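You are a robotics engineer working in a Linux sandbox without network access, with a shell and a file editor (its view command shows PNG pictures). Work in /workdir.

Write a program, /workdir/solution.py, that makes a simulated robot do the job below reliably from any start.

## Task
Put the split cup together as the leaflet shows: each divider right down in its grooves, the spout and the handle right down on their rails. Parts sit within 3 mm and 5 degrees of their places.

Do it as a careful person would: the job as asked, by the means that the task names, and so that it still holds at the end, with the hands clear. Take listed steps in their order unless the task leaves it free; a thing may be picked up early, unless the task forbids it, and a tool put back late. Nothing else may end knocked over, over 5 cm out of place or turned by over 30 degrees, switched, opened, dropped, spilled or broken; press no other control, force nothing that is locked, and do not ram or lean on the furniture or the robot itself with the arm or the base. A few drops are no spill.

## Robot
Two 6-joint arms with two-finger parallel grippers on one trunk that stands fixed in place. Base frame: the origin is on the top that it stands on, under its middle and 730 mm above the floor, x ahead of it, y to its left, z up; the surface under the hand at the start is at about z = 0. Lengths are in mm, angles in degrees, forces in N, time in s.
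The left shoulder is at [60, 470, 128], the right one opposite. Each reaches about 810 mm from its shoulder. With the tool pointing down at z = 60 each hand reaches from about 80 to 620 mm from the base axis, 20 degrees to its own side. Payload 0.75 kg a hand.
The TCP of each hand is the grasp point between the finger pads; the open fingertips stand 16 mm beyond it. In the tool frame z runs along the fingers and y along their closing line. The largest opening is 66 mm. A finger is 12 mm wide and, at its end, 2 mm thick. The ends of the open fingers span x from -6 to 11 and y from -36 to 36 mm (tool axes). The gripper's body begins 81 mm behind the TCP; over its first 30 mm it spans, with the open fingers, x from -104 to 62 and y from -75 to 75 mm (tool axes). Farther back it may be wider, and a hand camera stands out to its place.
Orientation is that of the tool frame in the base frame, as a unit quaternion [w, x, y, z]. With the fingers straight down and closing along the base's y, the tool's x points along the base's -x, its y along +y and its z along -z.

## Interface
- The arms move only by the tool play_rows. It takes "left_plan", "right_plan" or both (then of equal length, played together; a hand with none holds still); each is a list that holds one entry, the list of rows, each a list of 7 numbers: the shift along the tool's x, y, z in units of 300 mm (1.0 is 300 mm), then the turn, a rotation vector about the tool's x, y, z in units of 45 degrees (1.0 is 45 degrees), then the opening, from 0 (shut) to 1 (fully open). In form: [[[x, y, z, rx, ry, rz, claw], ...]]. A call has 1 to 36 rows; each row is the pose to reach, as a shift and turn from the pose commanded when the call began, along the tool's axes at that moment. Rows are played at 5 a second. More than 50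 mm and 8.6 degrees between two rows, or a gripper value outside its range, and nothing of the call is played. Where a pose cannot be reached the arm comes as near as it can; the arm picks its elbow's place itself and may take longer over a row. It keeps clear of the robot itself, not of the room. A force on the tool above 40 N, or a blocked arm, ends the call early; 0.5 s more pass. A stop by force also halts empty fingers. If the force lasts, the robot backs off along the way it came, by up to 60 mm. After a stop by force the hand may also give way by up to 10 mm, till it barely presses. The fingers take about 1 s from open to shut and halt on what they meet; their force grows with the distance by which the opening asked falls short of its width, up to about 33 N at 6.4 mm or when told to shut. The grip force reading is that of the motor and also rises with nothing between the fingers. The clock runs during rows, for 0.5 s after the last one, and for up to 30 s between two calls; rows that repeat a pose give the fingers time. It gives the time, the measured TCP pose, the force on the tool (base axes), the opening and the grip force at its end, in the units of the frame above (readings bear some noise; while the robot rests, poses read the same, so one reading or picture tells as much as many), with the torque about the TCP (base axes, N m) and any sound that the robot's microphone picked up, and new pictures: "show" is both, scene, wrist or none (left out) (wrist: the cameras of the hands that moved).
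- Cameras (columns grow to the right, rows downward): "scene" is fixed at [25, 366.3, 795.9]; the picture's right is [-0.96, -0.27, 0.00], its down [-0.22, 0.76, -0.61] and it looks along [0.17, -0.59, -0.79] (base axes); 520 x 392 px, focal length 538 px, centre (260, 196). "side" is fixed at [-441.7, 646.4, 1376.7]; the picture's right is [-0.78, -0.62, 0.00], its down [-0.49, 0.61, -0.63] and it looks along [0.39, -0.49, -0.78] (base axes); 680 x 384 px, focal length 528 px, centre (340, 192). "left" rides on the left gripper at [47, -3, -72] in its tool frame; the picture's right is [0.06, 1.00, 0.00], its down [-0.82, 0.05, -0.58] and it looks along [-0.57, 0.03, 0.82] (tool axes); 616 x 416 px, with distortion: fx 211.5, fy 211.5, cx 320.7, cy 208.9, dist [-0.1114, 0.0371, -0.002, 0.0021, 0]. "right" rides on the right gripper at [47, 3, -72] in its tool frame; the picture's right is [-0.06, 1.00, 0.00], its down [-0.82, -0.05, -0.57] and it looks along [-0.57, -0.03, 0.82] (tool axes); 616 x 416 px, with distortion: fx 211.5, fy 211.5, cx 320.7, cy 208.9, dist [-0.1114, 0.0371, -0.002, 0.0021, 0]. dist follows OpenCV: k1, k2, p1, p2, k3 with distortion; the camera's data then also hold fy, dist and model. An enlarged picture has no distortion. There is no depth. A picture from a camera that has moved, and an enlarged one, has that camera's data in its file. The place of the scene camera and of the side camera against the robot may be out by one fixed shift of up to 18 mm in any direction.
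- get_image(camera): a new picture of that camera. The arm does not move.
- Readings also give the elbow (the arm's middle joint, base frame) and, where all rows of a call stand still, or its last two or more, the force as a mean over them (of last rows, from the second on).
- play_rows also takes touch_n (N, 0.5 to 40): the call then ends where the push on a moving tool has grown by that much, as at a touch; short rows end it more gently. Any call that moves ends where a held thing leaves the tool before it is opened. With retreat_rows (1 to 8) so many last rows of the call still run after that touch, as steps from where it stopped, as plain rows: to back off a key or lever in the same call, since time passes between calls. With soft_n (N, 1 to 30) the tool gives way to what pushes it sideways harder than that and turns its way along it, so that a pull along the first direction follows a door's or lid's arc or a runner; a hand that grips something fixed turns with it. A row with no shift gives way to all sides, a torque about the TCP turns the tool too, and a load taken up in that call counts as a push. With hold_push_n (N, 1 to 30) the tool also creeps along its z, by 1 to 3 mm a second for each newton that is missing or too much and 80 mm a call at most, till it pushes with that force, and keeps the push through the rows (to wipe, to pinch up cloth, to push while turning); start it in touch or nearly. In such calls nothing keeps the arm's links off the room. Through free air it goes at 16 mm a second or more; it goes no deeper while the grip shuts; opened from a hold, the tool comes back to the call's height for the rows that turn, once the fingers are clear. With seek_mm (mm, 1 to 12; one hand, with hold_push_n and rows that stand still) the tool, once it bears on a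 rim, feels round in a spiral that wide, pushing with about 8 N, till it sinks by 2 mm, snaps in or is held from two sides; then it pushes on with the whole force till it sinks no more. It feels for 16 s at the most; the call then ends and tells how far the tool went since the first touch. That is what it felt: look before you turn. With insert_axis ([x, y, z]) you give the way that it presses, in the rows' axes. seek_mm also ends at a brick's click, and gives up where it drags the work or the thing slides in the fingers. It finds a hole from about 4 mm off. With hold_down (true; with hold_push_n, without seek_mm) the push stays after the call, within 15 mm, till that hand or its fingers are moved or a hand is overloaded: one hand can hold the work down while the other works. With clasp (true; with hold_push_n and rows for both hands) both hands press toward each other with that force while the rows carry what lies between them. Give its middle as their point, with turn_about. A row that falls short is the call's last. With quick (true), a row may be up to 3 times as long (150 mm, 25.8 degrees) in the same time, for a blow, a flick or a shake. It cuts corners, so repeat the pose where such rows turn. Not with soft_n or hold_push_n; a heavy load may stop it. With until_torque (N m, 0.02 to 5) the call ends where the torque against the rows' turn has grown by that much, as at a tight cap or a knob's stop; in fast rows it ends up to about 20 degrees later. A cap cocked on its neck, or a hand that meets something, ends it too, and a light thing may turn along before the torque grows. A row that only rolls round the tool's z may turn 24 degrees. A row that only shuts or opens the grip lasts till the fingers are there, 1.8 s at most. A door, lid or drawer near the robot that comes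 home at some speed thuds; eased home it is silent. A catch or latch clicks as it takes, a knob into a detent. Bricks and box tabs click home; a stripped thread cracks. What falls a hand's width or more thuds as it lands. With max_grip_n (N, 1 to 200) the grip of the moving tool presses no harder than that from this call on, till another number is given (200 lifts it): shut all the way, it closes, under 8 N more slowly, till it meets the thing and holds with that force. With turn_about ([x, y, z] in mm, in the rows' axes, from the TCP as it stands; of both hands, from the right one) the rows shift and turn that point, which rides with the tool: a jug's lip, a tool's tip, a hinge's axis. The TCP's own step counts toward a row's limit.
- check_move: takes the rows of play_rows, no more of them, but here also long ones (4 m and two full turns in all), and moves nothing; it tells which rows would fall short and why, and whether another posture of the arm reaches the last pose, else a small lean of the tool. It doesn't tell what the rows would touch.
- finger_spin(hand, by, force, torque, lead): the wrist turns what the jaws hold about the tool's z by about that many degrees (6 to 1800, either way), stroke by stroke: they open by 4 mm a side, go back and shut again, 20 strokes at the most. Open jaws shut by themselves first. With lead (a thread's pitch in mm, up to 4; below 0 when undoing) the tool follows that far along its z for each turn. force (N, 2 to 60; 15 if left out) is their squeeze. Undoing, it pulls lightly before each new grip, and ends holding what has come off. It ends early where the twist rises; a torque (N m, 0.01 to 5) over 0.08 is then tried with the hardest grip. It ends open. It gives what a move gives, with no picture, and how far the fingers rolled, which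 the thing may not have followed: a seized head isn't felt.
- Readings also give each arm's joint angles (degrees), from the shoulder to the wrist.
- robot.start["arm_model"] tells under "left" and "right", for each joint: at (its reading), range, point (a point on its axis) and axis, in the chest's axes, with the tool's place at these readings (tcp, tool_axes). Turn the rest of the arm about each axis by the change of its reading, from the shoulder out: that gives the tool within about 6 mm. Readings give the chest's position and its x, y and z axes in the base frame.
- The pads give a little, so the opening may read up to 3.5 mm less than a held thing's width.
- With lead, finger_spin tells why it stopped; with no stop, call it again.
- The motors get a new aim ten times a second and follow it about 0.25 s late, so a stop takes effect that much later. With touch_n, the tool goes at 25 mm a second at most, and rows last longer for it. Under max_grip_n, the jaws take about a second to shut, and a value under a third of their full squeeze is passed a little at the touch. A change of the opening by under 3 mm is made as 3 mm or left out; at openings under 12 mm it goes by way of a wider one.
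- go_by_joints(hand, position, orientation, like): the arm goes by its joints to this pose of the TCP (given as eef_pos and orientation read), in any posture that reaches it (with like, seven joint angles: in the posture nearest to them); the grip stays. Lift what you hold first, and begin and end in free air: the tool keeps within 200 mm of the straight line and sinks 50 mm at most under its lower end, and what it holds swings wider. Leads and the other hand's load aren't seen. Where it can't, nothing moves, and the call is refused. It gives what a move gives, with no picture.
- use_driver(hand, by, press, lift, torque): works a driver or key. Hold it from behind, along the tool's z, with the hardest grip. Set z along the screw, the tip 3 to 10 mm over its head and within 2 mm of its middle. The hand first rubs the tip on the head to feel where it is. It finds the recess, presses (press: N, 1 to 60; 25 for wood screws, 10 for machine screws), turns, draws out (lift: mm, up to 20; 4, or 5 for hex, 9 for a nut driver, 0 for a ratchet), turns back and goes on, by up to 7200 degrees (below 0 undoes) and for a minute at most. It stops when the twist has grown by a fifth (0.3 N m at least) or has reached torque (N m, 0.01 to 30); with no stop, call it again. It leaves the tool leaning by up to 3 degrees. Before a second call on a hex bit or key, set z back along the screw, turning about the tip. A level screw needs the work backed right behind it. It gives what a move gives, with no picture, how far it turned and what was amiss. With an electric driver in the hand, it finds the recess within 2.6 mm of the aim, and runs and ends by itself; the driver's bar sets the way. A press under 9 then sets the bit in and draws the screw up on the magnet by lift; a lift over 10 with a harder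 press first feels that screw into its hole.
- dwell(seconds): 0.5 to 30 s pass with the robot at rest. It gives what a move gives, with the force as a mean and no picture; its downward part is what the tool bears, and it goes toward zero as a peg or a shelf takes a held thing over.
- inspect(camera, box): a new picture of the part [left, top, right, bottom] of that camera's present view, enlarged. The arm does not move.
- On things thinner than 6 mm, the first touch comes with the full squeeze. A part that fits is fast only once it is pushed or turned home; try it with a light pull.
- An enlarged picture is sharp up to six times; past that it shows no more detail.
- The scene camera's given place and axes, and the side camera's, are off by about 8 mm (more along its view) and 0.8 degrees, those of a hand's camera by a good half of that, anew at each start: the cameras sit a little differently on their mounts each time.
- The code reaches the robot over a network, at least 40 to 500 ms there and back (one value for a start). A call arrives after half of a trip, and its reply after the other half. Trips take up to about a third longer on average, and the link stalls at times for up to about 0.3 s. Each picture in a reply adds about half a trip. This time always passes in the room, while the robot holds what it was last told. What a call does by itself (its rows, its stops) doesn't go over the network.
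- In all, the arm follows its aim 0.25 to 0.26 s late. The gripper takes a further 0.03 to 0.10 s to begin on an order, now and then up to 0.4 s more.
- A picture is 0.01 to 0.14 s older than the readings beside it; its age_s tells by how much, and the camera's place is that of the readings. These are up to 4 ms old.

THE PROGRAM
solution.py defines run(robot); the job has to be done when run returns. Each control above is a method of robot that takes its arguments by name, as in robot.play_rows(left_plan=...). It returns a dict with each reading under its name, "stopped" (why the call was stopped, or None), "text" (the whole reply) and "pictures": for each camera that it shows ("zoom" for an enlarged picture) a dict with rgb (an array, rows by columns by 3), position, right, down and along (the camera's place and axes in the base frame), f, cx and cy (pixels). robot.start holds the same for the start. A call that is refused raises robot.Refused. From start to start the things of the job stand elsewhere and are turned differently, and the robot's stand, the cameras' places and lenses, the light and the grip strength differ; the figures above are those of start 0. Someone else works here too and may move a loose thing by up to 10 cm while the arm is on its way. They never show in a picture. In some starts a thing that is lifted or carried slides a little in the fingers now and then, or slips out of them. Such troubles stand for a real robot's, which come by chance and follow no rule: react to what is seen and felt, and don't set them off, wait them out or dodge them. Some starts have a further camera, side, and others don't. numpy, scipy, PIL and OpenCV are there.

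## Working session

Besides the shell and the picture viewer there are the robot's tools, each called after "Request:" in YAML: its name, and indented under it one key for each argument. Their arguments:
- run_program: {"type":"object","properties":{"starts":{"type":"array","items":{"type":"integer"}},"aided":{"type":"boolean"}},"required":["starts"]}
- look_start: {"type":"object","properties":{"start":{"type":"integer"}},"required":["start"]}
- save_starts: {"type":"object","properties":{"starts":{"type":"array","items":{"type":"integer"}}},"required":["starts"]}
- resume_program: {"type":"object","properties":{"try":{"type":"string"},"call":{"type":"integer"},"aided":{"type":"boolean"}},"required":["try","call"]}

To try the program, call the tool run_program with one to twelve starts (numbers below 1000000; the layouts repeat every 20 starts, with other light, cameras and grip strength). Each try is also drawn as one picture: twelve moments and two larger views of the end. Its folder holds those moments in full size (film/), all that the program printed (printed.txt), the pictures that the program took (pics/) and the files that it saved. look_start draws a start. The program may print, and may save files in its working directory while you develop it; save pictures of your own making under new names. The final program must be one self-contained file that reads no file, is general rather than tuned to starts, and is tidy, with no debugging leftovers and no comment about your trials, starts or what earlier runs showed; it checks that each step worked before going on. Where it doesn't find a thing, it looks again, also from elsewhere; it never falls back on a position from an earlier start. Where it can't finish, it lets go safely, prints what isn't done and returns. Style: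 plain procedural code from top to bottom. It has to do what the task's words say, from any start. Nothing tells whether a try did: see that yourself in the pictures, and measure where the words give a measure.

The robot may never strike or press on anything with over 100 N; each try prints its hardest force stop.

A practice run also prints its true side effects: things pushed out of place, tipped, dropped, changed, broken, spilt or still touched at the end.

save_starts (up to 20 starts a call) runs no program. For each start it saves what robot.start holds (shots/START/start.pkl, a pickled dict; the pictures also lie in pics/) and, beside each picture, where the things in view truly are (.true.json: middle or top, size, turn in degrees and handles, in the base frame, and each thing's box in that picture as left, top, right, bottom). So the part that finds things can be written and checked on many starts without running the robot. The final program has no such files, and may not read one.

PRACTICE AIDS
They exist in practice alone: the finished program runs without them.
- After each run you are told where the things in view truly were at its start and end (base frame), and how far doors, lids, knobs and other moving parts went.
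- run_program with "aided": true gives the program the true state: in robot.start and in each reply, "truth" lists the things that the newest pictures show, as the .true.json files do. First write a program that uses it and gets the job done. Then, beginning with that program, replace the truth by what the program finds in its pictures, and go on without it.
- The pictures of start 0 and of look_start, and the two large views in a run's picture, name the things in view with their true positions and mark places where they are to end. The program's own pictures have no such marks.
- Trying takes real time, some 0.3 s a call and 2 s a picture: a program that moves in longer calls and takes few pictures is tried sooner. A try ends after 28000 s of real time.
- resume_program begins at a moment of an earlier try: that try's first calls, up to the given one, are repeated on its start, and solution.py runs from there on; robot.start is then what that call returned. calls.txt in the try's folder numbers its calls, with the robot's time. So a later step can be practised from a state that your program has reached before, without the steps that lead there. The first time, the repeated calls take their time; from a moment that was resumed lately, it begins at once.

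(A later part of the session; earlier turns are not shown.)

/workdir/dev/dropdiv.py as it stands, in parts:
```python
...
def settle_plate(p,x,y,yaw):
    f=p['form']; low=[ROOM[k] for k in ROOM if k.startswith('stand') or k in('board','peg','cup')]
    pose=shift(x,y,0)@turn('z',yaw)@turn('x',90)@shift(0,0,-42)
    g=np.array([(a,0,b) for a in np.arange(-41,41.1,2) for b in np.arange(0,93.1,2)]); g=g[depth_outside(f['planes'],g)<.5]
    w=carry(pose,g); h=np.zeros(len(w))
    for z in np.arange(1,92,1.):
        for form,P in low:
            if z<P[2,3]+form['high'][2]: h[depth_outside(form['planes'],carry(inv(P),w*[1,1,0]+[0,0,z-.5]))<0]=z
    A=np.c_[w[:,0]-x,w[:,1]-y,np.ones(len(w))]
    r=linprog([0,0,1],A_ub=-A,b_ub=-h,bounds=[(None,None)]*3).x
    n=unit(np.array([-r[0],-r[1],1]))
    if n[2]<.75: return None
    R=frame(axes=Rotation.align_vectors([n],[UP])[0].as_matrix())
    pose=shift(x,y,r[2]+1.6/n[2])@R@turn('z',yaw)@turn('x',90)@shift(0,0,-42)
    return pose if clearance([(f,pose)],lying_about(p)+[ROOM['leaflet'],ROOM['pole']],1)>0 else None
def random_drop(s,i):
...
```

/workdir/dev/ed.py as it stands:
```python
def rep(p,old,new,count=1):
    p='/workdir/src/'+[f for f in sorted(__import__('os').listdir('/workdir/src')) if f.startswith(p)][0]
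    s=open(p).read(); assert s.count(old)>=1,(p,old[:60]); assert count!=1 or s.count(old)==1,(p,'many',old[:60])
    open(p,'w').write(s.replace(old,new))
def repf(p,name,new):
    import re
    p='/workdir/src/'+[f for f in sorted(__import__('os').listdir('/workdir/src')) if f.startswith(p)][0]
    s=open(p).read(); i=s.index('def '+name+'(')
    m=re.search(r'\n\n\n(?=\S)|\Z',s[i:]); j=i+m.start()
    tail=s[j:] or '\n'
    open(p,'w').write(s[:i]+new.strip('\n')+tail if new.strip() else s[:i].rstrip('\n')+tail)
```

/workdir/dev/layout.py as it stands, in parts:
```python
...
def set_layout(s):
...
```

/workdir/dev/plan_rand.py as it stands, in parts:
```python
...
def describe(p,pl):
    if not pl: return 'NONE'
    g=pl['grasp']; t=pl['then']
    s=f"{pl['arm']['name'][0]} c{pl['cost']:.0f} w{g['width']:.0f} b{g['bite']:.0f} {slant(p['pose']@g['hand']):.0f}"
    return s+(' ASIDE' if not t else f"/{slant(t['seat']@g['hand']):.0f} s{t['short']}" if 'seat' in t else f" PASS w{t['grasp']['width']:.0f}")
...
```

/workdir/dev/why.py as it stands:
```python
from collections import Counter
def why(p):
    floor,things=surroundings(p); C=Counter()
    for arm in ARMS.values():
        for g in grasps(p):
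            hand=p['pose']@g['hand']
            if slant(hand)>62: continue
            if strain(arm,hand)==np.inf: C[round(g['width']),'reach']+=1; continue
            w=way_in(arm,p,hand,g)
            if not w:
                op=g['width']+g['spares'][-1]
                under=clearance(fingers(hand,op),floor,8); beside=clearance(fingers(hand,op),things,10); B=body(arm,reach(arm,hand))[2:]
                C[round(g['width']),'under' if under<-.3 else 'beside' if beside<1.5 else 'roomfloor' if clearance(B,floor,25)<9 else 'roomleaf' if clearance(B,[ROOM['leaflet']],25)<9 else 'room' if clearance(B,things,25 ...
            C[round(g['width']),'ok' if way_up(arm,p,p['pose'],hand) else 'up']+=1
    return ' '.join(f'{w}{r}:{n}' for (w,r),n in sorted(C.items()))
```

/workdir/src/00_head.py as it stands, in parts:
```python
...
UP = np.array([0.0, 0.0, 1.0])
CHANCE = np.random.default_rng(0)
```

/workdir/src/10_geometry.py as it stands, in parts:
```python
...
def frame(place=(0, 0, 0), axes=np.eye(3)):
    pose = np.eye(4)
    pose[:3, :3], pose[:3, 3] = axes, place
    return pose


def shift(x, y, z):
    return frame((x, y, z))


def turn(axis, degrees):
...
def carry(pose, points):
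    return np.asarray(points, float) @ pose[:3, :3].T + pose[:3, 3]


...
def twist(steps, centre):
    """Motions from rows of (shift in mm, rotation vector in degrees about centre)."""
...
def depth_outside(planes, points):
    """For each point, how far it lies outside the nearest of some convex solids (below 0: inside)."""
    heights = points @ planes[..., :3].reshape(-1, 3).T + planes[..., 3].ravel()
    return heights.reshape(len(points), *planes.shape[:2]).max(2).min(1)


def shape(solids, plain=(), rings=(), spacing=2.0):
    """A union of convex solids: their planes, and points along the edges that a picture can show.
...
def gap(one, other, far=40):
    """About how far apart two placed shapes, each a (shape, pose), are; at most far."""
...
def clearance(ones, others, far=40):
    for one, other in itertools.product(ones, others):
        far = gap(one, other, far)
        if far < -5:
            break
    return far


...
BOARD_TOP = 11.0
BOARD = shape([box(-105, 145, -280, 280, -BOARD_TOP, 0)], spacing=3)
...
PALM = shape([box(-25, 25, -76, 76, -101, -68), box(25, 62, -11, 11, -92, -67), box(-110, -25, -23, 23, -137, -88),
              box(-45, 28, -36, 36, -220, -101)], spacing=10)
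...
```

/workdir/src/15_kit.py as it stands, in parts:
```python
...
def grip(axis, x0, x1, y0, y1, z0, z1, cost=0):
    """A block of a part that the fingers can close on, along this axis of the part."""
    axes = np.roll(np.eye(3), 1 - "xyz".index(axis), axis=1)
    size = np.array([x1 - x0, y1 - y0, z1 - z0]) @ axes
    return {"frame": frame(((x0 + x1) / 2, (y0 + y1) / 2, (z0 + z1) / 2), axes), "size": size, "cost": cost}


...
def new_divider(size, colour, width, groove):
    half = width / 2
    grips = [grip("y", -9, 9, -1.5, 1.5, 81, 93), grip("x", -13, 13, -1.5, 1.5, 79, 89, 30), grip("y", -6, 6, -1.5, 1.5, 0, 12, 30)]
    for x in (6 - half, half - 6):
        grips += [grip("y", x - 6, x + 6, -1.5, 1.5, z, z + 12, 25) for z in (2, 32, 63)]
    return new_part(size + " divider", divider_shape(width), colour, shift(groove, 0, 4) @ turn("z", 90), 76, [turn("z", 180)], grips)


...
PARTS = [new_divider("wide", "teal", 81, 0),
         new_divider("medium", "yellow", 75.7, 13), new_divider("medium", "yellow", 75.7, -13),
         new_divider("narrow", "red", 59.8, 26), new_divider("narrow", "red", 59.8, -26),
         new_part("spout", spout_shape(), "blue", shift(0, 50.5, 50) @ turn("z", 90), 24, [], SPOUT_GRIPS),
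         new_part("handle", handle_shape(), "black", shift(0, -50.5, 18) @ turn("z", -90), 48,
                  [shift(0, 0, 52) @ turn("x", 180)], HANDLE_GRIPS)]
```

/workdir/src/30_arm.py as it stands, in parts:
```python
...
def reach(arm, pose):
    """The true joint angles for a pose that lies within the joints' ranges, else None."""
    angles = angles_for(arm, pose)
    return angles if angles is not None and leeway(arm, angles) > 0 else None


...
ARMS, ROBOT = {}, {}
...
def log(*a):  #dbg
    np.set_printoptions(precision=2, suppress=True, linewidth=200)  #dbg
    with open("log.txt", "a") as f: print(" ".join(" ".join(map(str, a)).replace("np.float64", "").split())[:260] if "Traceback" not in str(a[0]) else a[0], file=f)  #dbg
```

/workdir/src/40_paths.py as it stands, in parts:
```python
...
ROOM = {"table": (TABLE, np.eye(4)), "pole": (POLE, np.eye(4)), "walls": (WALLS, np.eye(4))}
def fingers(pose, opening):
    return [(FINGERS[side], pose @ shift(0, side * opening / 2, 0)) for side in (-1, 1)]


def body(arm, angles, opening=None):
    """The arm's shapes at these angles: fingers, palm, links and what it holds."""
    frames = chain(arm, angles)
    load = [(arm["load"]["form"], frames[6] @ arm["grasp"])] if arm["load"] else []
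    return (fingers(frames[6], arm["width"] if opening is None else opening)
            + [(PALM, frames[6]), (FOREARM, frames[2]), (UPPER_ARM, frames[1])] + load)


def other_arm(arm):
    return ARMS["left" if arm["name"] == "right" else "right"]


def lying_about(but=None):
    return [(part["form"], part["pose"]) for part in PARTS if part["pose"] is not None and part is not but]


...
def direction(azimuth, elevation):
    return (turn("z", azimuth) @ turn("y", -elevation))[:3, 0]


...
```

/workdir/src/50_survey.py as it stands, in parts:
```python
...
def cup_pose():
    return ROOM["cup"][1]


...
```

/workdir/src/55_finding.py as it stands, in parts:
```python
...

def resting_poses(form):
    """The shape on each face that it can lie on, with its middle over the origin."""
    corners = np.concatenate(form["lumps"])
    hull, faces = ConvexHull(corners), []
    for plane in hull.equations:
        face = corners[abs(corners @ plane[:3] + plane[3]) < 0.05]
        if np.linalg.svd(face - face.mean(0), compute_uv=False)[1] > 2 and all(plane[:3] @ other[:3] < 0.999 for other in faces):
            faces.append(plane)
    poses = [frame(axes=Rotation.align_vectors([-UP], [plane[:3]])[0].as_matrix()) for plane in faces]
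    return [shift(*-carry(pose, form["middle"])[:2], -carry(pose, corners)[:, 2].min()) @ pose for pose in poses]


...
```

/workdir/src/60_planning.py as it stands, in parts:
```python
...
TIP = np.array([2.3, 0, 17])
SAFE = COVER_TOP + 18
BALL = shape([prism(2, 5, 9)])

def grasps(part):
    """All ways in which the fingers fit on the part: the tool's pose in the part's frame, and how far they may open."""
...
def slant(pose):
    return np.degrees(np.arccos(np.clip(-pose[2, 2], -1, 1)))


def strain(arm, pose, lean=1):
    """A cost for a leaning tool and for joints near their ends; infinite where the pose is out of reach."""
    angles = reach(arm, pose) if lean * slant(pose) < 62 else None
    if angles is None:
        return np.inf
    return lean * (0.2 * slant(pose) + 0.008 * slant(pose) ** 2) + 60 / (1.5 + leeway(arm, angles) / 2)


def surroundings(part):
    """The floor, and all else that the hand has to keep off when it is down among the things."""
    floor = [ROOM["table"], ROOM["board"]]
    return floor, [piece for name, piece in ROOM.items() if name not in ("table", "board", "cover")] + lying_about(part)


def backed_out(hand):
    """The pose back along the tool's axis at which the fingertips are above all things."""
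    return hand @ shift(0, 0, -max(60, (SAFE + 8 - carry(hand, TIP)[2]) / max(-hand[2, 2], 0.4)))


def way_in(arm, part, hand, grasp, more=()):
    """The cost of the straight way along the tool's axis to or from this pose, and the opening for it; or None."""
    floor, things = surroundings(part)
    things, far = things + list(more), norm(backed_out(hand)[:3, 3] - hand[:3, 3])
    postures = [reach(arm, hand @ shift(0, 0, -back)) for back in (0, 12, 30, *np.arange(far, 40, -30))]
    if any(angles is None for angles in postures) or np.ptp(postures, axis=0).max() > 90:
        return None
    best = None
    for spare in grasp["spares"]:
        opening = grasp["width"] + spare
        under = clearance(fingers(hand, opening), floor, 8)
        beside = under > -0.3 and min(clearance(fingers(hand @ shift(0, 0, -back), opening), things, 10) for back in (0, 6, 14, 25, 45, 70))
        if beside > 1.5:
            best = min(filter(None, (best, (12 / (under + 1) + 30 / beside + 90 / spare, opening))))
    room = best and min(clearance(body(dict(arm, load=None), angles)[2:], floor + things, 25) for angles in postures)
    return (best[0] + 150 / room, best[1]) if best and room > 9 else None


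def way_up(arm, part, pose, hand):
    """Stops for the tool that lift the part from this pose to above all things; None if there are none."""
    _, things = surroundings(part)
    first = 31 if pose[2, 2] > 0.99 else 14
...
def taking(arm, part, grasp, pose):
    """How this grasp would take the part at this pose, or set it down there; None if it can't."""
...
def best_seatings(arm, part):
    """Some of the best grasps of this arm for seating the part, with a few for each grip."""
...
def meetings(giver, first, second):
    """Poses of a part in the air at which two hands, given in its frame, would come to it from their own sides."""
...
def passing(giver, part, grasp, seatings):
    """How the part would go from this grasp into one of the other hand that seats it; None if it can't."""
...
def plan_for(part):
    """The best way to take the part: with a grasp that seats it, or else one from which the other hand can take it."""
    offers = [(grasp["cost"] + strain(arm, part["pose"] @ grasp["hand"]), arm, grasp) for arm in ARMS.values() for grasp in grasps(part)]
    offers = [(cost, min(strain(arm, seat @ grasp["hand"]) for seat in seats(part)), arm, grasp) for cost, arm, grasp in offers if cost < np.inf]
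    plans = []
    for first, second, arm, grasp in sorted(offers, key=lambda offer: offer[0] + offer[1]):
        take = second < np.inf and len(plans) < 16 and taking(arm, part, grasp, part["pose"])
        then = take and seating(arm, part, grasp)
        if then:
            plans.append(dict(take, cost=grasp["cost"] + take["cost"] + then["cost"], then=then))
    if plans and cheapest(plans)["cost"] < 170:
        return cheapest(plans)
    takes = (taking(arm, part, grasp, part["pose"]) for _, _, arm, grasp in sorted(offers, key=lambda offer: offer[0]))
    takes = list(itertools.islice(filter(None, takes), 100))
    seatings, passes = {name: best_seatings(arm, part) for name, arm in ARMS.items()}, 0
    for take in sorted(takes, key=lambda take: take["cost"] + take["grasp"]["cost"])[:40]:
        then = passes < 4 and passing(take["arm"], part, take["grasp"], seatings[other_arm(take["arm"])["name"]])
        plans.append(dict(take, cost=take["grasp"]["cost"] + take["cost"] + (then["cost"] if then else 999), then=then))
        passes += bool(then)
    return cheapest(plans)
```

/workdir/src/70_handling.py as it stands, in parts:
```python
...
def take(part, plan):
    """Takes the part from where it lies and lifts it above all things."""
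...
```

```bash
cd /workdir && cat > t.py <<'E'
import sys; exec(open('dev/dropdiv.py').read())
set_layout(6); p=PARTS[1]; c=cup_pose()[:2,3]
p['pose']=shift(c[0]+49,c[1]+140,12.5)@turn('z',30)@turn('x',90)@shift(0,0,-42)
floor,things=surroundings(p)
for g in grasps(p):
    h=p['pose']@g['hand']
    if g['width']==26 and slant(h)<25: print(round(slant(h)),round(g['bite'],1),g['spares'],carry(h,TIP),[round(strain(a,h)) if strain(a,h)<1e9 else None for a in ARMS.values()],round(clearance(fingers(h,32),floor,8),2))
E
python t.py | cut -c1-150
```

```text
0 2.9 [18, 11, 6] [290.    53.63  11.1 ] [3, 8] 0.1
10 2.9 [18, 11, 6] [289.88  53.84  11.12] [7, 8] -0.89
10 2.9 [18, 11, 6] [289.88  53.84  11.12] [None, 8] -0.87
20 5.6 [18, 11, 6] [289.32  54.81   8.74] [13, 12] -4.24
20 3.0 [18, 11, 6] [289.76  54.04  11.18] [13, 12] -1.8
20 3.0 [18, 11, 6] [289.76  54.04  11.18] [None, 12] -1.77
```

```bash
cd /workdir && python - <<'E'
exec(open('dev/ed.py').read())
rep('15','grip("x", -13, 13, -1.5, 1.5, 79, 89, 30)','grip("x", -13, 13, -1.5, 1.5, 80, 90, 30)')
repf('60','way_in','''
def way_in(arm, part, hand, grasp, more=()):
    """The cost of the straight way along the tool's axis to or from this pose, and the opening for it; or None."""
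    floor, things = surroundings(part)
    things, best = things + list(more), None
    for spare in grasp["spares"]:
        opening = grasp["width"] + spare
        under = clearance(fingers(hand, opening), floor, 8)
        way = (piece for back in (0, 6, 14, 25, 45, 70) for piece in fingers(hand @ shift(0, 0, -back), opening))
        beside = under > -0.3 and clearance(way, things, 10, 1.5)
        if beside > 1.5:
            best = min(filter(None, (best, (12 / (under + 1) + 30 / beside + 90 / spare, opening))))
    if best is None:
        return None
    far = norm(backed_out(hand)[:3, 3] - hand[:3, 3])
    postures = [reach(arm, hand @ shift(0, 0, -back)) for back in (0, 12, 30, *np.arange(far, 40, -30))]
    if any(angles is None for angles in postures) or np.ptp(postures, axis=0).max() > 90:
        return None
    room = clearance((piece for angles in postures for piece in body(dict(arm, load=None), angles)[2:]), floor + things, 25, 9)
    return (best[0] + 150 / room, best[1]) if room > 9 else None
''')
repf('10','clearance','''
def clearance(ones, others, far=40, hopeless=-5):
    """The least gap between two sets of placed shapes, at most far; the search ends once it is hopeless."""
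    for one, other in itertools.product(ones, others):
        far = gap(one, other, far)
        if far < hopeless:
            break
    return far
''')
rep('60','''    seatings, passes = {name: best_seatings(arm, part) for name, arm in ARMS.items()}, 0
''','''    seatings, passes = {name: takes and best_seatings(arm, part) for name, arm in ARMS.items()}, 0
''')
E
timeout 570 python dev/dropdiv.py 0 30 2>&1 | tail -32 | cut -c1-170
```

```text
1252 2.056662082672119
0 wide [-41. 119.  35.] tilt 28 NONE 1 3beside:32 3room:96 3roomfloor:24 26beside:29 26reach:17 26room:2
1 medi [ 98. 247.  29.] tilt 28 NONE 2 26reach:48
2 medi [  19. -256.   25.] tilt 27 r c275 w26 b3 47/60 s24 10 
3 narr [ 11. 222.  33.] tilt 25 l c168 w26 b6 43/40 s1 4 
4 narr [ -30. -129.   30.] tilt 28 r c182 w26 b6 37/60 s1 11 
5 wide [21. 31. 92.] tilt 0 l c200 w26 b3 0 PASS w3 9 
6 medi [ 49. 150.  12.] tilt 0 NONE 0 26reach:28 26under:28
7 medi [ 88. -69.  12.] tilt 0 NONE 0 26reach:53 26under:3
8 narr [ -7. 159.  24.] tilt 23 l c248 w26 b3 23 PASS w3 9 
9 narr [ -15. -191.   35.] tilt 34 r c174 w26 b6 47/50 s1 11 
10 wide [ 8.  9. 92.] tilt 0 NONE 0 26beside:28 26reach:28
11 medi [-63.  83.  26.] tilt 18 NONE 0 26reach:8 26under:32
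12 medi [  69. -212.   24.] tilt 18 r c1085 w26 b5 18 ASIDE 8 
13 narr [-18. 106.  27.] tilt 18 l c192 w26 b3 12/60 s5 7 
14 narr [  22. -154.   25.] tilt 25 NONE 0 26beside:15 26reach:32 26under:1
15 wide [-88. 153.  22.] tilt 26 NONE 0 26reach:17 26room:28 26roomfloor:2 26way:1
16 medi [ 72. 145.  22.] tilt 13 NONE 0 26reach:28 26under:20
17 medi [  66. -188.   24.] tilt 19 NONE 0 26beside:33 26reach:19 26roomfloor:1 26under:3
18 narr [ 35. 111.  12.] tilt 0 NONE 0 26reach:25 26under:31
19 narr [-31. -84.  60.] tilt 40 l c221 w3 b13 50 PASS w26 20 
20 wide [-11. 147.  26.] tilt 17 NONE 0 26beside:4 26reach:13 26under:23
21 medi [ 87. -24.  20.] tilt 8 NONE 0 26beside:56
22 medi [   8. -280.   18.] tilt 20 NONE 0 26reach:40
23 narr [ -7. 159.  36.] tilt 0 NONE 0 26beside:56
24 narr [ -63. -168.   30.] tilt 28 r c190 w26 b6 36/60 s1 9 
25 wide [-46. 135.  36.] tilt 0 l c204 w26 b3 0 PASS w3 7 
26 medi [143. 275.  12.] tilt 10 l c240 w26 b3 10 PASS w3 8 
27 medi [  38. -164.   28.] tilt 19 r c148 w26 b6 21/50 s1 1 
28 narr [70. 83. 24.] tilt 15 r c142 w26 b6 35/40 s1 1 
29 narr [-81. -68.  12.] tilt 0 NONE 0 26reach:21 26under:35
```

```bash
cd /workdir && sed -i 's/if z<P\[2,3\]+form/if z-.6<P[2,3]+form/' dev/dropdiv.py && python - <<'E'
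exec(open('dev/ed.py').read())
s=open('src/60_planning.py').read()
s+='''

def touches(part, point, leans):
    """The arms and poses that put the shut fingertips on this point, the easiest first."""
    hands = [frame(point) @ turn("z", azimuth) @ turn("y", 180 - lean) @ turn("z", azimuth + spin) @ shift(*-TIP)
             for lean in leans for azimuth in range(0, 360, 45 if lean else 360) for spin in (0, 90, 180, 270)]
    offers = sorted(((strain(arm, hand), arm, hand) for arm in ARMS.values() for hand in hands), key=lambda offer: offer[0])
    return ((arm, hand) for effort, arm, hand in offers if effort < np.inf and way_in(arm, part, hand, SHUT))


def dragged(part, motion):
    """The part's pose after it was pulled so far; one that leant on something lies flat then. None if it can't get there."""
    form, pose = part["form"], part["pose"]
    points, things = carry(pose, form["cloud"]), surroundings(part)[1]
    things = things + [ROOM["board"]] * int(points[:, 2].max() < BOARD_TOP + 1 or points[:, 2].min() < 5 and "divider" not in part["name"])
    now = min(clearance([(form, pose)], things, 1), 0) - 1.5
    if any(clearance([(form, shift(*share * motion) @ pose)], things, 1) < now for share in (0.1, 0.2, 0.4, 0.6, 0.8)):
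        return None
    pose = shift(*motion) @ levelled(form, pose)
    pose = shift(0, 0, -height_over_floor(form, pose)) @ pose
    return pose if clearance([(form, pose)], things, 5) > 4 else None


def plan_drag(part):
    """How a part that can't be gripped where it lies would be pulled to where it can: (arm, hand, motion) or None."""
    form, pose = part["form"], part["pose"]
    grid = np.stack(np.meshgrid(*(np.linspace(low + 0.2, high - 0.2, 15) for low, high in zip(form["low"], form["high"]))), -1).reshape(-1, 3)
    points = carry(pose, grid[depth_outside(form["planes"], grid) < 0])
    point = points[(points[:, 2] - 0.9 * norm((points - carry(pose, form["middle"]))[:, :2], axis=1)).argmax()]
    ways = []
    for length, azimuth in itertools.product((25, 45, 70, 100, 140), range(0, 360, 20)):
        motion = length * direction(azimuth, 0)
        there = dragged(part, motion)
        if there is not None:
            offers = [(grasp["cost"] + strain(arm, there @ grasp["hand"]), arm, grasp) for arm in ARMS.values() for grasp in grasps(part)
                      if slant(there @ grasp["hand"]) < 35]
            way = next(filter(None, (taking(arm, part, grasp, there) for _, arm, grasp in sorted(offers, key=lambda offer: offer[0])[:60])), None)
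            ways.append(((way["cost"] if way else 200) + 0.2 * length + CHANCE.uniform(0, 8)
                         - clearance([(form, there)], surroundings(part)[1], 25), motion))
    for _, motion in sorted(ways, key=lambda way: way[0])[:10]:
        for arm, hand in touches(part, point + UP, (0, 15, 30, 45)):
            if all(way_in(arm, part, shift(*share * motion) @ hand, SHUT) for share in (0.25, 0.5, 0.75, 1)):
                return arm, hand, motion
    return None
'''
s=s.replace('BALL = shape(','SHUT = {"width": 0, "spares": [2]}\nBALL = shape(')
open('src/60_planning.py','w').write(s)
repf('55','rested','''
def levelled(form, pose, most=180):
    """The pose turned so that the part lies on its nearest face, if that takes at most so many degrees."""
    lying = max(resting_poses(form), key=lambda option: option[2, :3] @ pose[2, :3])
    lean = Rotation.align_vectors([UP], [pose[:3, :3] @ lying[2, :3]])[0].as_rotvec(degrees=True)
    return twist(np.r_[0, 0, 0, lean], carry(pose, form["middle"])) @ pose if norm(lean) < most else pose


def height_over_floor(form, pose):
    """The gap between a placed shape and the board or the table under it."""
    points = carry(pose, form["cloud"])
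    over_board = depth_outside(BOARD["planes"], carry(inv(ROOM["board"][1]), points * [1, 1, 0] + BOARD_TOP / 2 * UP)) < -1.5
    return (points[:, 2] - BOARD_TOP * over_board).min()


def rested(form, pose):
    """The pose set level on the board or the table, if it is nearly so; one that leans is only set down on them."""
    pose = levelled(form, pose, 3)
    height = height_over_floor(form, pose)
    return shift(0, 0, -height) @ pose if height < 6 else pose
''')
rep('55','''def resting_poses(form):
    """The shape on each face that it can lie on, with its middle over the origin."""
''','''def resting_poses(form):
    """The shape on each face that it can lie on, with its middle over the origin."""
''')
E
cat > t.py <<'E'
import sys; exec(open('dev/dropdiv.py').read())
print([r[2,:3].round(2).tolist() for r in resting_poses(PARTS[0]['form'])])
for k in range(int(sys.argv[1]),int(sys.argv[2])):
    p=random_drop(k%20,k%5); t0=time.time(); pl=plan_for(p); out=describe(p,pl)
    pos=carry(p['pose'],p['form']['middle']).round()-cup_pose()[:3,3]*[1,1,0]; tilt=round(np.degrees(np.arccos(abs(p['pose'][2,1]))))
    if not pl:
        d=plan_drag(p)
        if d:
            out+=f' drag {d[0]["name"]} {slant(d[1]):.0f} {d[2][:2].round()} {time.time()-t0:.0f}s '; p['pose']=dragged(p,d[2]); out+=describe(p,plan_for(p))
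        else: out+=' NO DRAG'
    print(k,p['name'][:4],pos,'tilt',tilt,out,round(time.time()-t0),flush=True)
E
timeout 570 python t.py 0 30 2>&1 | tail -32 | cut -c1-170
```

```text
[[0.83, 0.0, 0.55], [1.0, 0.0, 0.0], [0.5, 0.0, -0.87], [0.0, 0.0, 1.0], [0.0, 1.0, 0.0], [-1.0, 0.0, 0.0], [-0.83, 0.0, 0.55], [0.0, -1.0, 0.0], [-0.5, 0.0, -0.87], [-0.
0 wide [-41. 119.  36.] tilt 28 NONE drag left 0 [70.  0.] 3s NONE 4
1 medi [ 77. 168.  29.] tilt 20 NONE drag left 0 [-23. -39.] 2s NONE 3
2 medi [  59. -150.   13.] tilt 0 NONE drag right 0 [ 34. -29.] 3s r c1110 w26 b3 0 ASIDE 10
3 narr [ 91. 131.  13.] tilt 0 NONE drag left 0 [-25.   0.] 3s l c244 w26 b3 0 PASS w3 11
4 narr [ -95. -144.   21.] tilt 25 NONE drag right 0 [-45.   0.] 4s r c1115 w26 b3 0 ASIDE 12
5 wide [-31. 140.  32.] tilt 22 l c1092 w26 b5 22 ASIDE 7
6 medi [123. 236.  26.] tilt 28 l c244 w26 b3 28 PASS w3 9
7 medi [  70. -220.   26.] tilt 16 r c1123 w26 b3 16 ASIDE 6
8 narr [-12. 145.  27.] tilt 18 l c248 w26 b3 18 PASS w3 9
9 narr [ -73. -128.   29.] tilt 27 r c144 w26 b6 15/50 s1 1
10 wide [12. 34. 93.] tilt 0 NONE drag right 0 [132. -48.] 1s r c323 w26 b3 0 PASS w3 7
11 medi [101. 147.  26.] tilt 16 NONE drag left 0 [23. -9.] 1s l c1111 w26 b3 0 ASIDE 8
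12 medi [ 88. -40.  19.] tilt 8 r c1115 w26 b3 8 ASIDE 8
13 narr [ 64. 216.  37.] tilt 0 l c182 w26 b6 30/60 s5 7
14 narr [-113.  -91.   11.] tilt 11 r c1088 w26 b5 11 ASIDE 8
15 wide [-13. -28.  93.] tilt 0 NONE drag right 0 [-132.  -48.] 1s r c1117 w26 b3 0 ASIDE 7
16 medi [ 96. 180.  33.] tilt 24 l c133 w26 b7 36/30 s1 1
17 medi [  37. -122.   13.] tilt 0 NONE drag right 15 [-23.  -9.] 1s NONE 1
18 narr [-12. 147.  27.] tilt 18 NONE drag left 0 [ 42. -15.] 1s l c243 w26 b3 0 PASS w3 8
19 narr [-89. -66.  13.] tilt 0 NONE drag right 0 [-66. -24.] 3s r c1111 w26 b3 0 ASIDE 11
20 wide [-101.  118.   20.] tilt 22 NONE drag left 0 [-17.  98.] 2s l c200 w26 b3 0 PASS w3 10
21 medi [ 45. 102.  19.] tilt 8 l c1121 w26 b3 8 ASIDE 7
22 medi [  16. -192.   36.] tilt 27 r c127 w26 b7 33/30 s1 1
23 narr [  1. 146.  25.] tilt 15 NONE drag left 0 [23. -9.] 1s l c251 w26 b3 0 PASS w3 9
24 narr [-45. -88.  29.] tilt 23 r c1125 w26 b3 23 ASIDE 9
25 wide [-122.  223.   10.] tilt 10 l c223 w26 b3 10 PASS w3 6
26 medi [130. 129.  13.] tilt 0 l c1113 w26 b3 0 ASIDE 8
27 medi [  29. -206.   37.] tilt 0 r c153 w26 b6 50/40 s1 1
28 narr [ 29. 240.  33.] tilt 27 l c245 w26 b3 27 PASS w3 10
29 narr [-80. -94.  25.] tilt 22 r c1157 w26 b3 42 ASIDE 8
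```

```bash
cd /workdir && cat > t.py <<'E'
import sys; exec(open('dev/dropdiv.py').read())
p=random_drop(6,1)
S={n:best_seatings(a,p) for n,a in ARMS.items()}
for n in S:
    print(n,len(S[n]),Counter((tuple(w['grasp']['place']['frame'][[0,2],3].round()),w['grasp']['width']) for w in S[n]).most_common(), [round(w['cost']+w['grasp']['cost']) for w in S[n]][::4])
def hand_shapes(one): return fingers(one["hand"], one["width"] + one["spares"][-1]) + [(PALM, one["hand"])]
for g in grasps(p):
    if g['width']==26 and abs(g['hand'][1,2])>.999 and g['bite']<3.5:
        for n,a in ARMS.items():
            ss=S[other_arm(a)['name']]
            cl=[clearance(hand_shapes(g),hand_shapes(w['grasp']),8) for w in ss]
            t0=time.time(); r=passing(a,p,g,ss)
            print(n,g['hand'][:3,2].round(),g['hand'][:3,0].round(),'clear>3:',sum(c>3 for c in cl),np.round(sorted(cl)[-5:],1),r and (round(r['cost']),r['grasp']['place']['frame'][[0,2],3],r['grasp']['hand'][:3,2]),round(time.time()-t0,1))
E
timeout 570 python t.py 2>&1 | tail -32 | sed 's/np.float64//g'| cut -c1-250
```

```text
left 56 [((((0.0), (87.0)), (3.0)), 14), ((((0.0), (85.0)), (26.0)), 14), ((((-32.0), (69.0)), (3.0)), 14), ((((32.0), (69.0)), (3.0)), 14)] [86, 87, 96, 98, 105, 106, 110, 117, 118, 128, 134, 137, 140, 141]
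right 56 [((((0.0), (85.0)), (26.0)), 14), ((((0.0), (87.0)), (3.0)), 14), ((((-32.0), (69.0)), (3.0)), 14), ((((32.0), (69.0)), (3.0)), 14)] [70, 74, 76, 77, 80, 83, 86, 113, 114, 116, 128, 130, 133, 135]
left [0. 1. 0.] [0. 0. 1.] clear>3: 2 [2.7 3.  3.  4.  4. ] (130, array([ 0., 87.]), array([ 0.,  0., -1.])) 0.1
right [0. 1. 0.] [0. 0. 1.] clear>3: 0 [0.7 2.1 2.1 2.7 2.7] None 0.0
left [0. 1. 0.] [ 0.  0. -1.] clear>3: 2 [2.1 2.9 2.9 3.8 3.8] None 0.3
right [0. 1. 0.] [ 0.  0. -1.] clear>3: 0 [0.4 1.1 1.1 2.1 2.1] None 0.0
left [ 0. -1.  0.] [ 0. -0. -1.] clear>3: 2 [2.1 2.9 2.9 3.8 3.8] None 0.3
right [ 0. -1.  0.] [ 0. -0. -1.] clear>3: 0 [0.4 1.1 1.1 2.1 2.1] None 0.0
left [ 0. -1.  0.] [0. 0. 1.] clear>3: 2 [2.7 3.  3.  4.  4. ] (130, array([ 0., 87.]), array([ 0.,  0., -1.])) 0.1
right [ 0. -1.  0.] [0. 0. 1.] clear>3: 0 [0.7 2.1 2.1 2.7 2.7] None 0.0
```

```bash
cd /workdir && python - <<'E'
exec(open('dev/ed.py').read())
repf('60','surroundings','''
def surroundings(part):
    """What the part may lie on, and all else that the hand has to keep off when it is down among the things."""
    floor, things = [ROOM["table"], ROOM["board"]], []
    level = 0 if part["pose"] is None else carry(part["pose"], part["form"]["cloud"])[:, 2].min()
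    for form, pose in [piece for name, piece in ROOM.items() if name not in ("table", "board", "cover")] + lying_about(part):
        (floor if level > 20 and carry(pose, form["cloud"])[:, 2].max() < level + 2 else things).append((form, pose))
    return floor, things
''')
repf('60','passing','''
def room_between(one, other):
    """How far two hands are apart that have these grasps on a part; 0 if they come from the same side."""
    if one["hand"][:3, 2] @ other["hand"][:3, 2] > 0.5:
        return 0
    return clearance(*(fingers(grasp["hand"], grasp["width"] + grasp["spares"][-1]) + [(PALM, grasp["hand"])]
                       for grasp in (one, other)), 16, 3)


def passing(giver, part, grasp, ways, room):
    """How the part would go from this grasp into the other hand, with the grasp of one of these ways; None if it can't."""
    taker = other_arm(giver)
    for way in ways:
        new = way["grasp"]
        if room_between(grasp, new) < room:
            continue
        offers = [(strain(giver, pose @ grasp["hand"], 0) + strain(taker, pose @ new["hand"], 0) + CHANCE.uniform(0, 2), pose)
                  for pose in meetings(giver, grasp["hand"], new["hand"])]
        for effort, pose in sorted(offers, key=lambda offer: offer[0])[:12]:
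            if effort == np.inf:
                break
            holds = [body(dict(arm, load=None), reach(arm, pose @ one["hand"]), one["width"]) for arm, one in ((giver, grasp), (taker, new))]
            comes = way_in(taker, part, pose @ new["hand"], new, holds[0])
            goes = comes and way_in(giver, part, pose @ grasp["hand"], grasp, holds[1])
            if goes and clearance(holds[0] + holds[1] + [(part["form"], pose)], [ROOM["cover"]]) > 15:
                return {"cost": 30 + way["cost"] + new["cost"] + 0.5 * (effort + comes[0] + goes[0]), "meeting": pose,
                        "grasp": new, "opening": comes[1], "letting go": goes[1]}
    return None


def handing_on(giver, part, grasp, seatings):
    """How the part would go into the other hand, which seats it or else gives it back in a better grasp; None if it can't."""
    taker = other_arm(giver)
    between = itertools.islice((new for new in sorted(grasps(part), key=lambda new: new["cost"]) if room_between(grasp, new) > 15), 0, 60, 3)
    backs = ((passing(taker, part, new, seatings[giver["name"]], 6), new) for new in between)
    return (passing(giver, part, grasp, seatings[taker["name"]], 5)
            or passing(giver, part, grasp, ({"cost": back["cost"], "grasp": new} for back, new in backs if back), 6)
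            or passing(giver, part, grasp, seatings[taker["name"]], 3))
''')
rep('60','''passing(take["arm"], part, take["grasp"], seatings[other_arm(take["arm"])["name"]])''','''handing_on(take["arm"], part, take["grasp"], seatings)''')
rep('60','''key=lambda take: take["cost"] + take["grasp"]["cost"])[:40]''','''key=lambda take: take["cost"] + take["grasp"]["cost"])[:25]''')
E
cat > t.py <<'E'
import sys; exec(open('dev/dropdiv.py').read())
for k in range(int(sys.argv[1]),int(sys.argv[2])):
    p=random_drop(k%20,k%5); t0=time.time(); pl=plan_for(p); out=describe(p,pl)
    pos=carry(p['pose'],p['form']['middle']).round()-cup_pose()[:3,3]*[1,1,0]; tilt=round(np.degrees(np.arccos(abs(p['pose'][2,1]))))
    for _ in range(3):
      if not pl:
        d=plan_drag(p)
        if d:
            out+=f' drag {d[0]["name"][0]} {slant(d[1]):.0f} {d[2][:2].round()} '; p['pose']=dragged(p,d[2]); pl=plan_for(p); out+=describe(p,pl)
        else: out+=' NO DRAG'; break
    print(k,p['name'][:4],pos,'tilt',tilt,out,pl and pl['then'] and pl['then'].get('meeting') is not None and pl['then']['grasp']['place']['frame'][[0,2],3].round(),round(time.time()-t0),flush=True)
E
timeout 570 python t.py 0 30 2>&1 | tail -32 | cut -c1-190
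```

```text
0 wide [-41. 119.  36.] tilt 28 NONE drag l 0 [70.  0.] NONE drag l 0 [23.  9.] r c299 w26 b3 0 PASS w3 [-34.   8.] 12
1 medi [81. 46. 26.] tilt 17 NONE drag l 0 [ 42. -15.] l c312 w26 b3 0 PASS w3 [-32.   8.] 10
2 medi [  27. -220.   37.] tilt 0 r c288 w26 b5 0 PASS w3 [-32.   8.] 11
3 narr [-22. 100.  27.] tilt 26 NONE drag l 0 [94. 34.] l c328 w26 b3 0 PASS w3 [-24.   8.] 12
4 narr [  10. -130.   23.] tilt 15 NONE drag r 0 [45.  0.] r c311 w26 b3 0 PASS w3 [-24.   8.] 12
5 wide [-34.   2.  93.] tilt 0 r c273 w26 b3 0 PASS w3 [-34.   8.] 6
6 medi [-13. 123.  28.] tilt 18 NONE drag l 0 [-24. 138.] l c207 w26 b6 40/50 s5 False 10
7 medi [ -41. -267.   13.] tilt 0 r c335 w26 b3 0 PASS w3 [-32.   8.] 7
8 narr [-50.  80.  27.] tilt 17 NONE drag r 0 [-77. -64.] r c283 w26 b6 10 PASS w3 [-24.   8.] 11
9 narr [-96. -36.  15.] tilt 13 r c291 w26 b5 13 PASS w3 [-24.   8.] 10
10 wide [-59. 144.  37.] tilt 0 r c158 w26 b6 40/50 s1 False 1
11 medi [ 92. -10.  19.] tilt 8 l c315 w26 b3 8 PASS w3 [-32.   8.] 7
12 medi [  9. -99.  19.] tilt 10 NONE drag r 0 [  4. -25.] NONE NO DRAG None 1
13 narr [-81. 178.  25.] tilt 26 l c193 w26 b6 39/60 s5 False 9
14 narr [ -44. -144.   37.] tilt 0 r c162 w26 b6 50/40 s1 False 2
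15 wide [ 13. 125.  13.] tilt 0 NONE drag l 0 [45.  0.] l c288 w26 b3 0 PASS w3 [-34.   8.] 7
16 medi [109. 156.  28.] tilt 18 l c310 w26 b3 2 PASS w3 [-32.   8.] 9
17 medi [  51. -101.   18.] tilt 8 NONE drag r 0 [  70. -121.] r c301 w26 b6 10 PASS w3 [-32.   8.] 10
18 narr [18. 88. 53.] tilt 41 r c136 w26 b6 9/40 s1 False 2
19 narr [ -87. -123.   24.] tilt 25 r c173 w26 b3 15/50 s1 False 10
20 wide [-80. 125.  25.] tilt 27 r c181 w26 b6 36/60 s1 False 8
21 medi [113. 168.  30.] tilt 19 l c167 w26 b4 42/30 s1 False 2
22 medi [  34. -103.   19.] tilt 8 NONE drag r 0 [ 77. -64.] r c311 w26 b3 0 PASS w3 [-32.   8.] 10
23 narr [ 34. 108.  19.] tilt 8 l c327 w26 b3 8 PASS w3 [-24.   8.] 8
24 narr [ -65. -141.   33.] tilt 27 r c283 w26 b9 29 PASS w3 [-24.   8.] 10
25 wide [-80. 175.  25.] tilt 27 l c273 w26 b5 27 PASS w3 [-34.   8.] 7
26 medi [-60. 120.  37.] tilt 0 l c178 w26 b6 40/50 s5 False 10
27 medi [109.  -1.  17.] tilt 8 NONE drag r 15 [13. 22.] NONE drag l 15 [13. 22.] NONE drag l 15 [ -4. -25.] NONE None 2
28 narr [ 25. 203.  37.] tilt 0 r c170 w26 b6 30/60 s5 False 11
29 narr [ -37. -120.   33.] tilt 32 r c247 w3 b13 59 PASS w3 [ 0. 87.] 12
```

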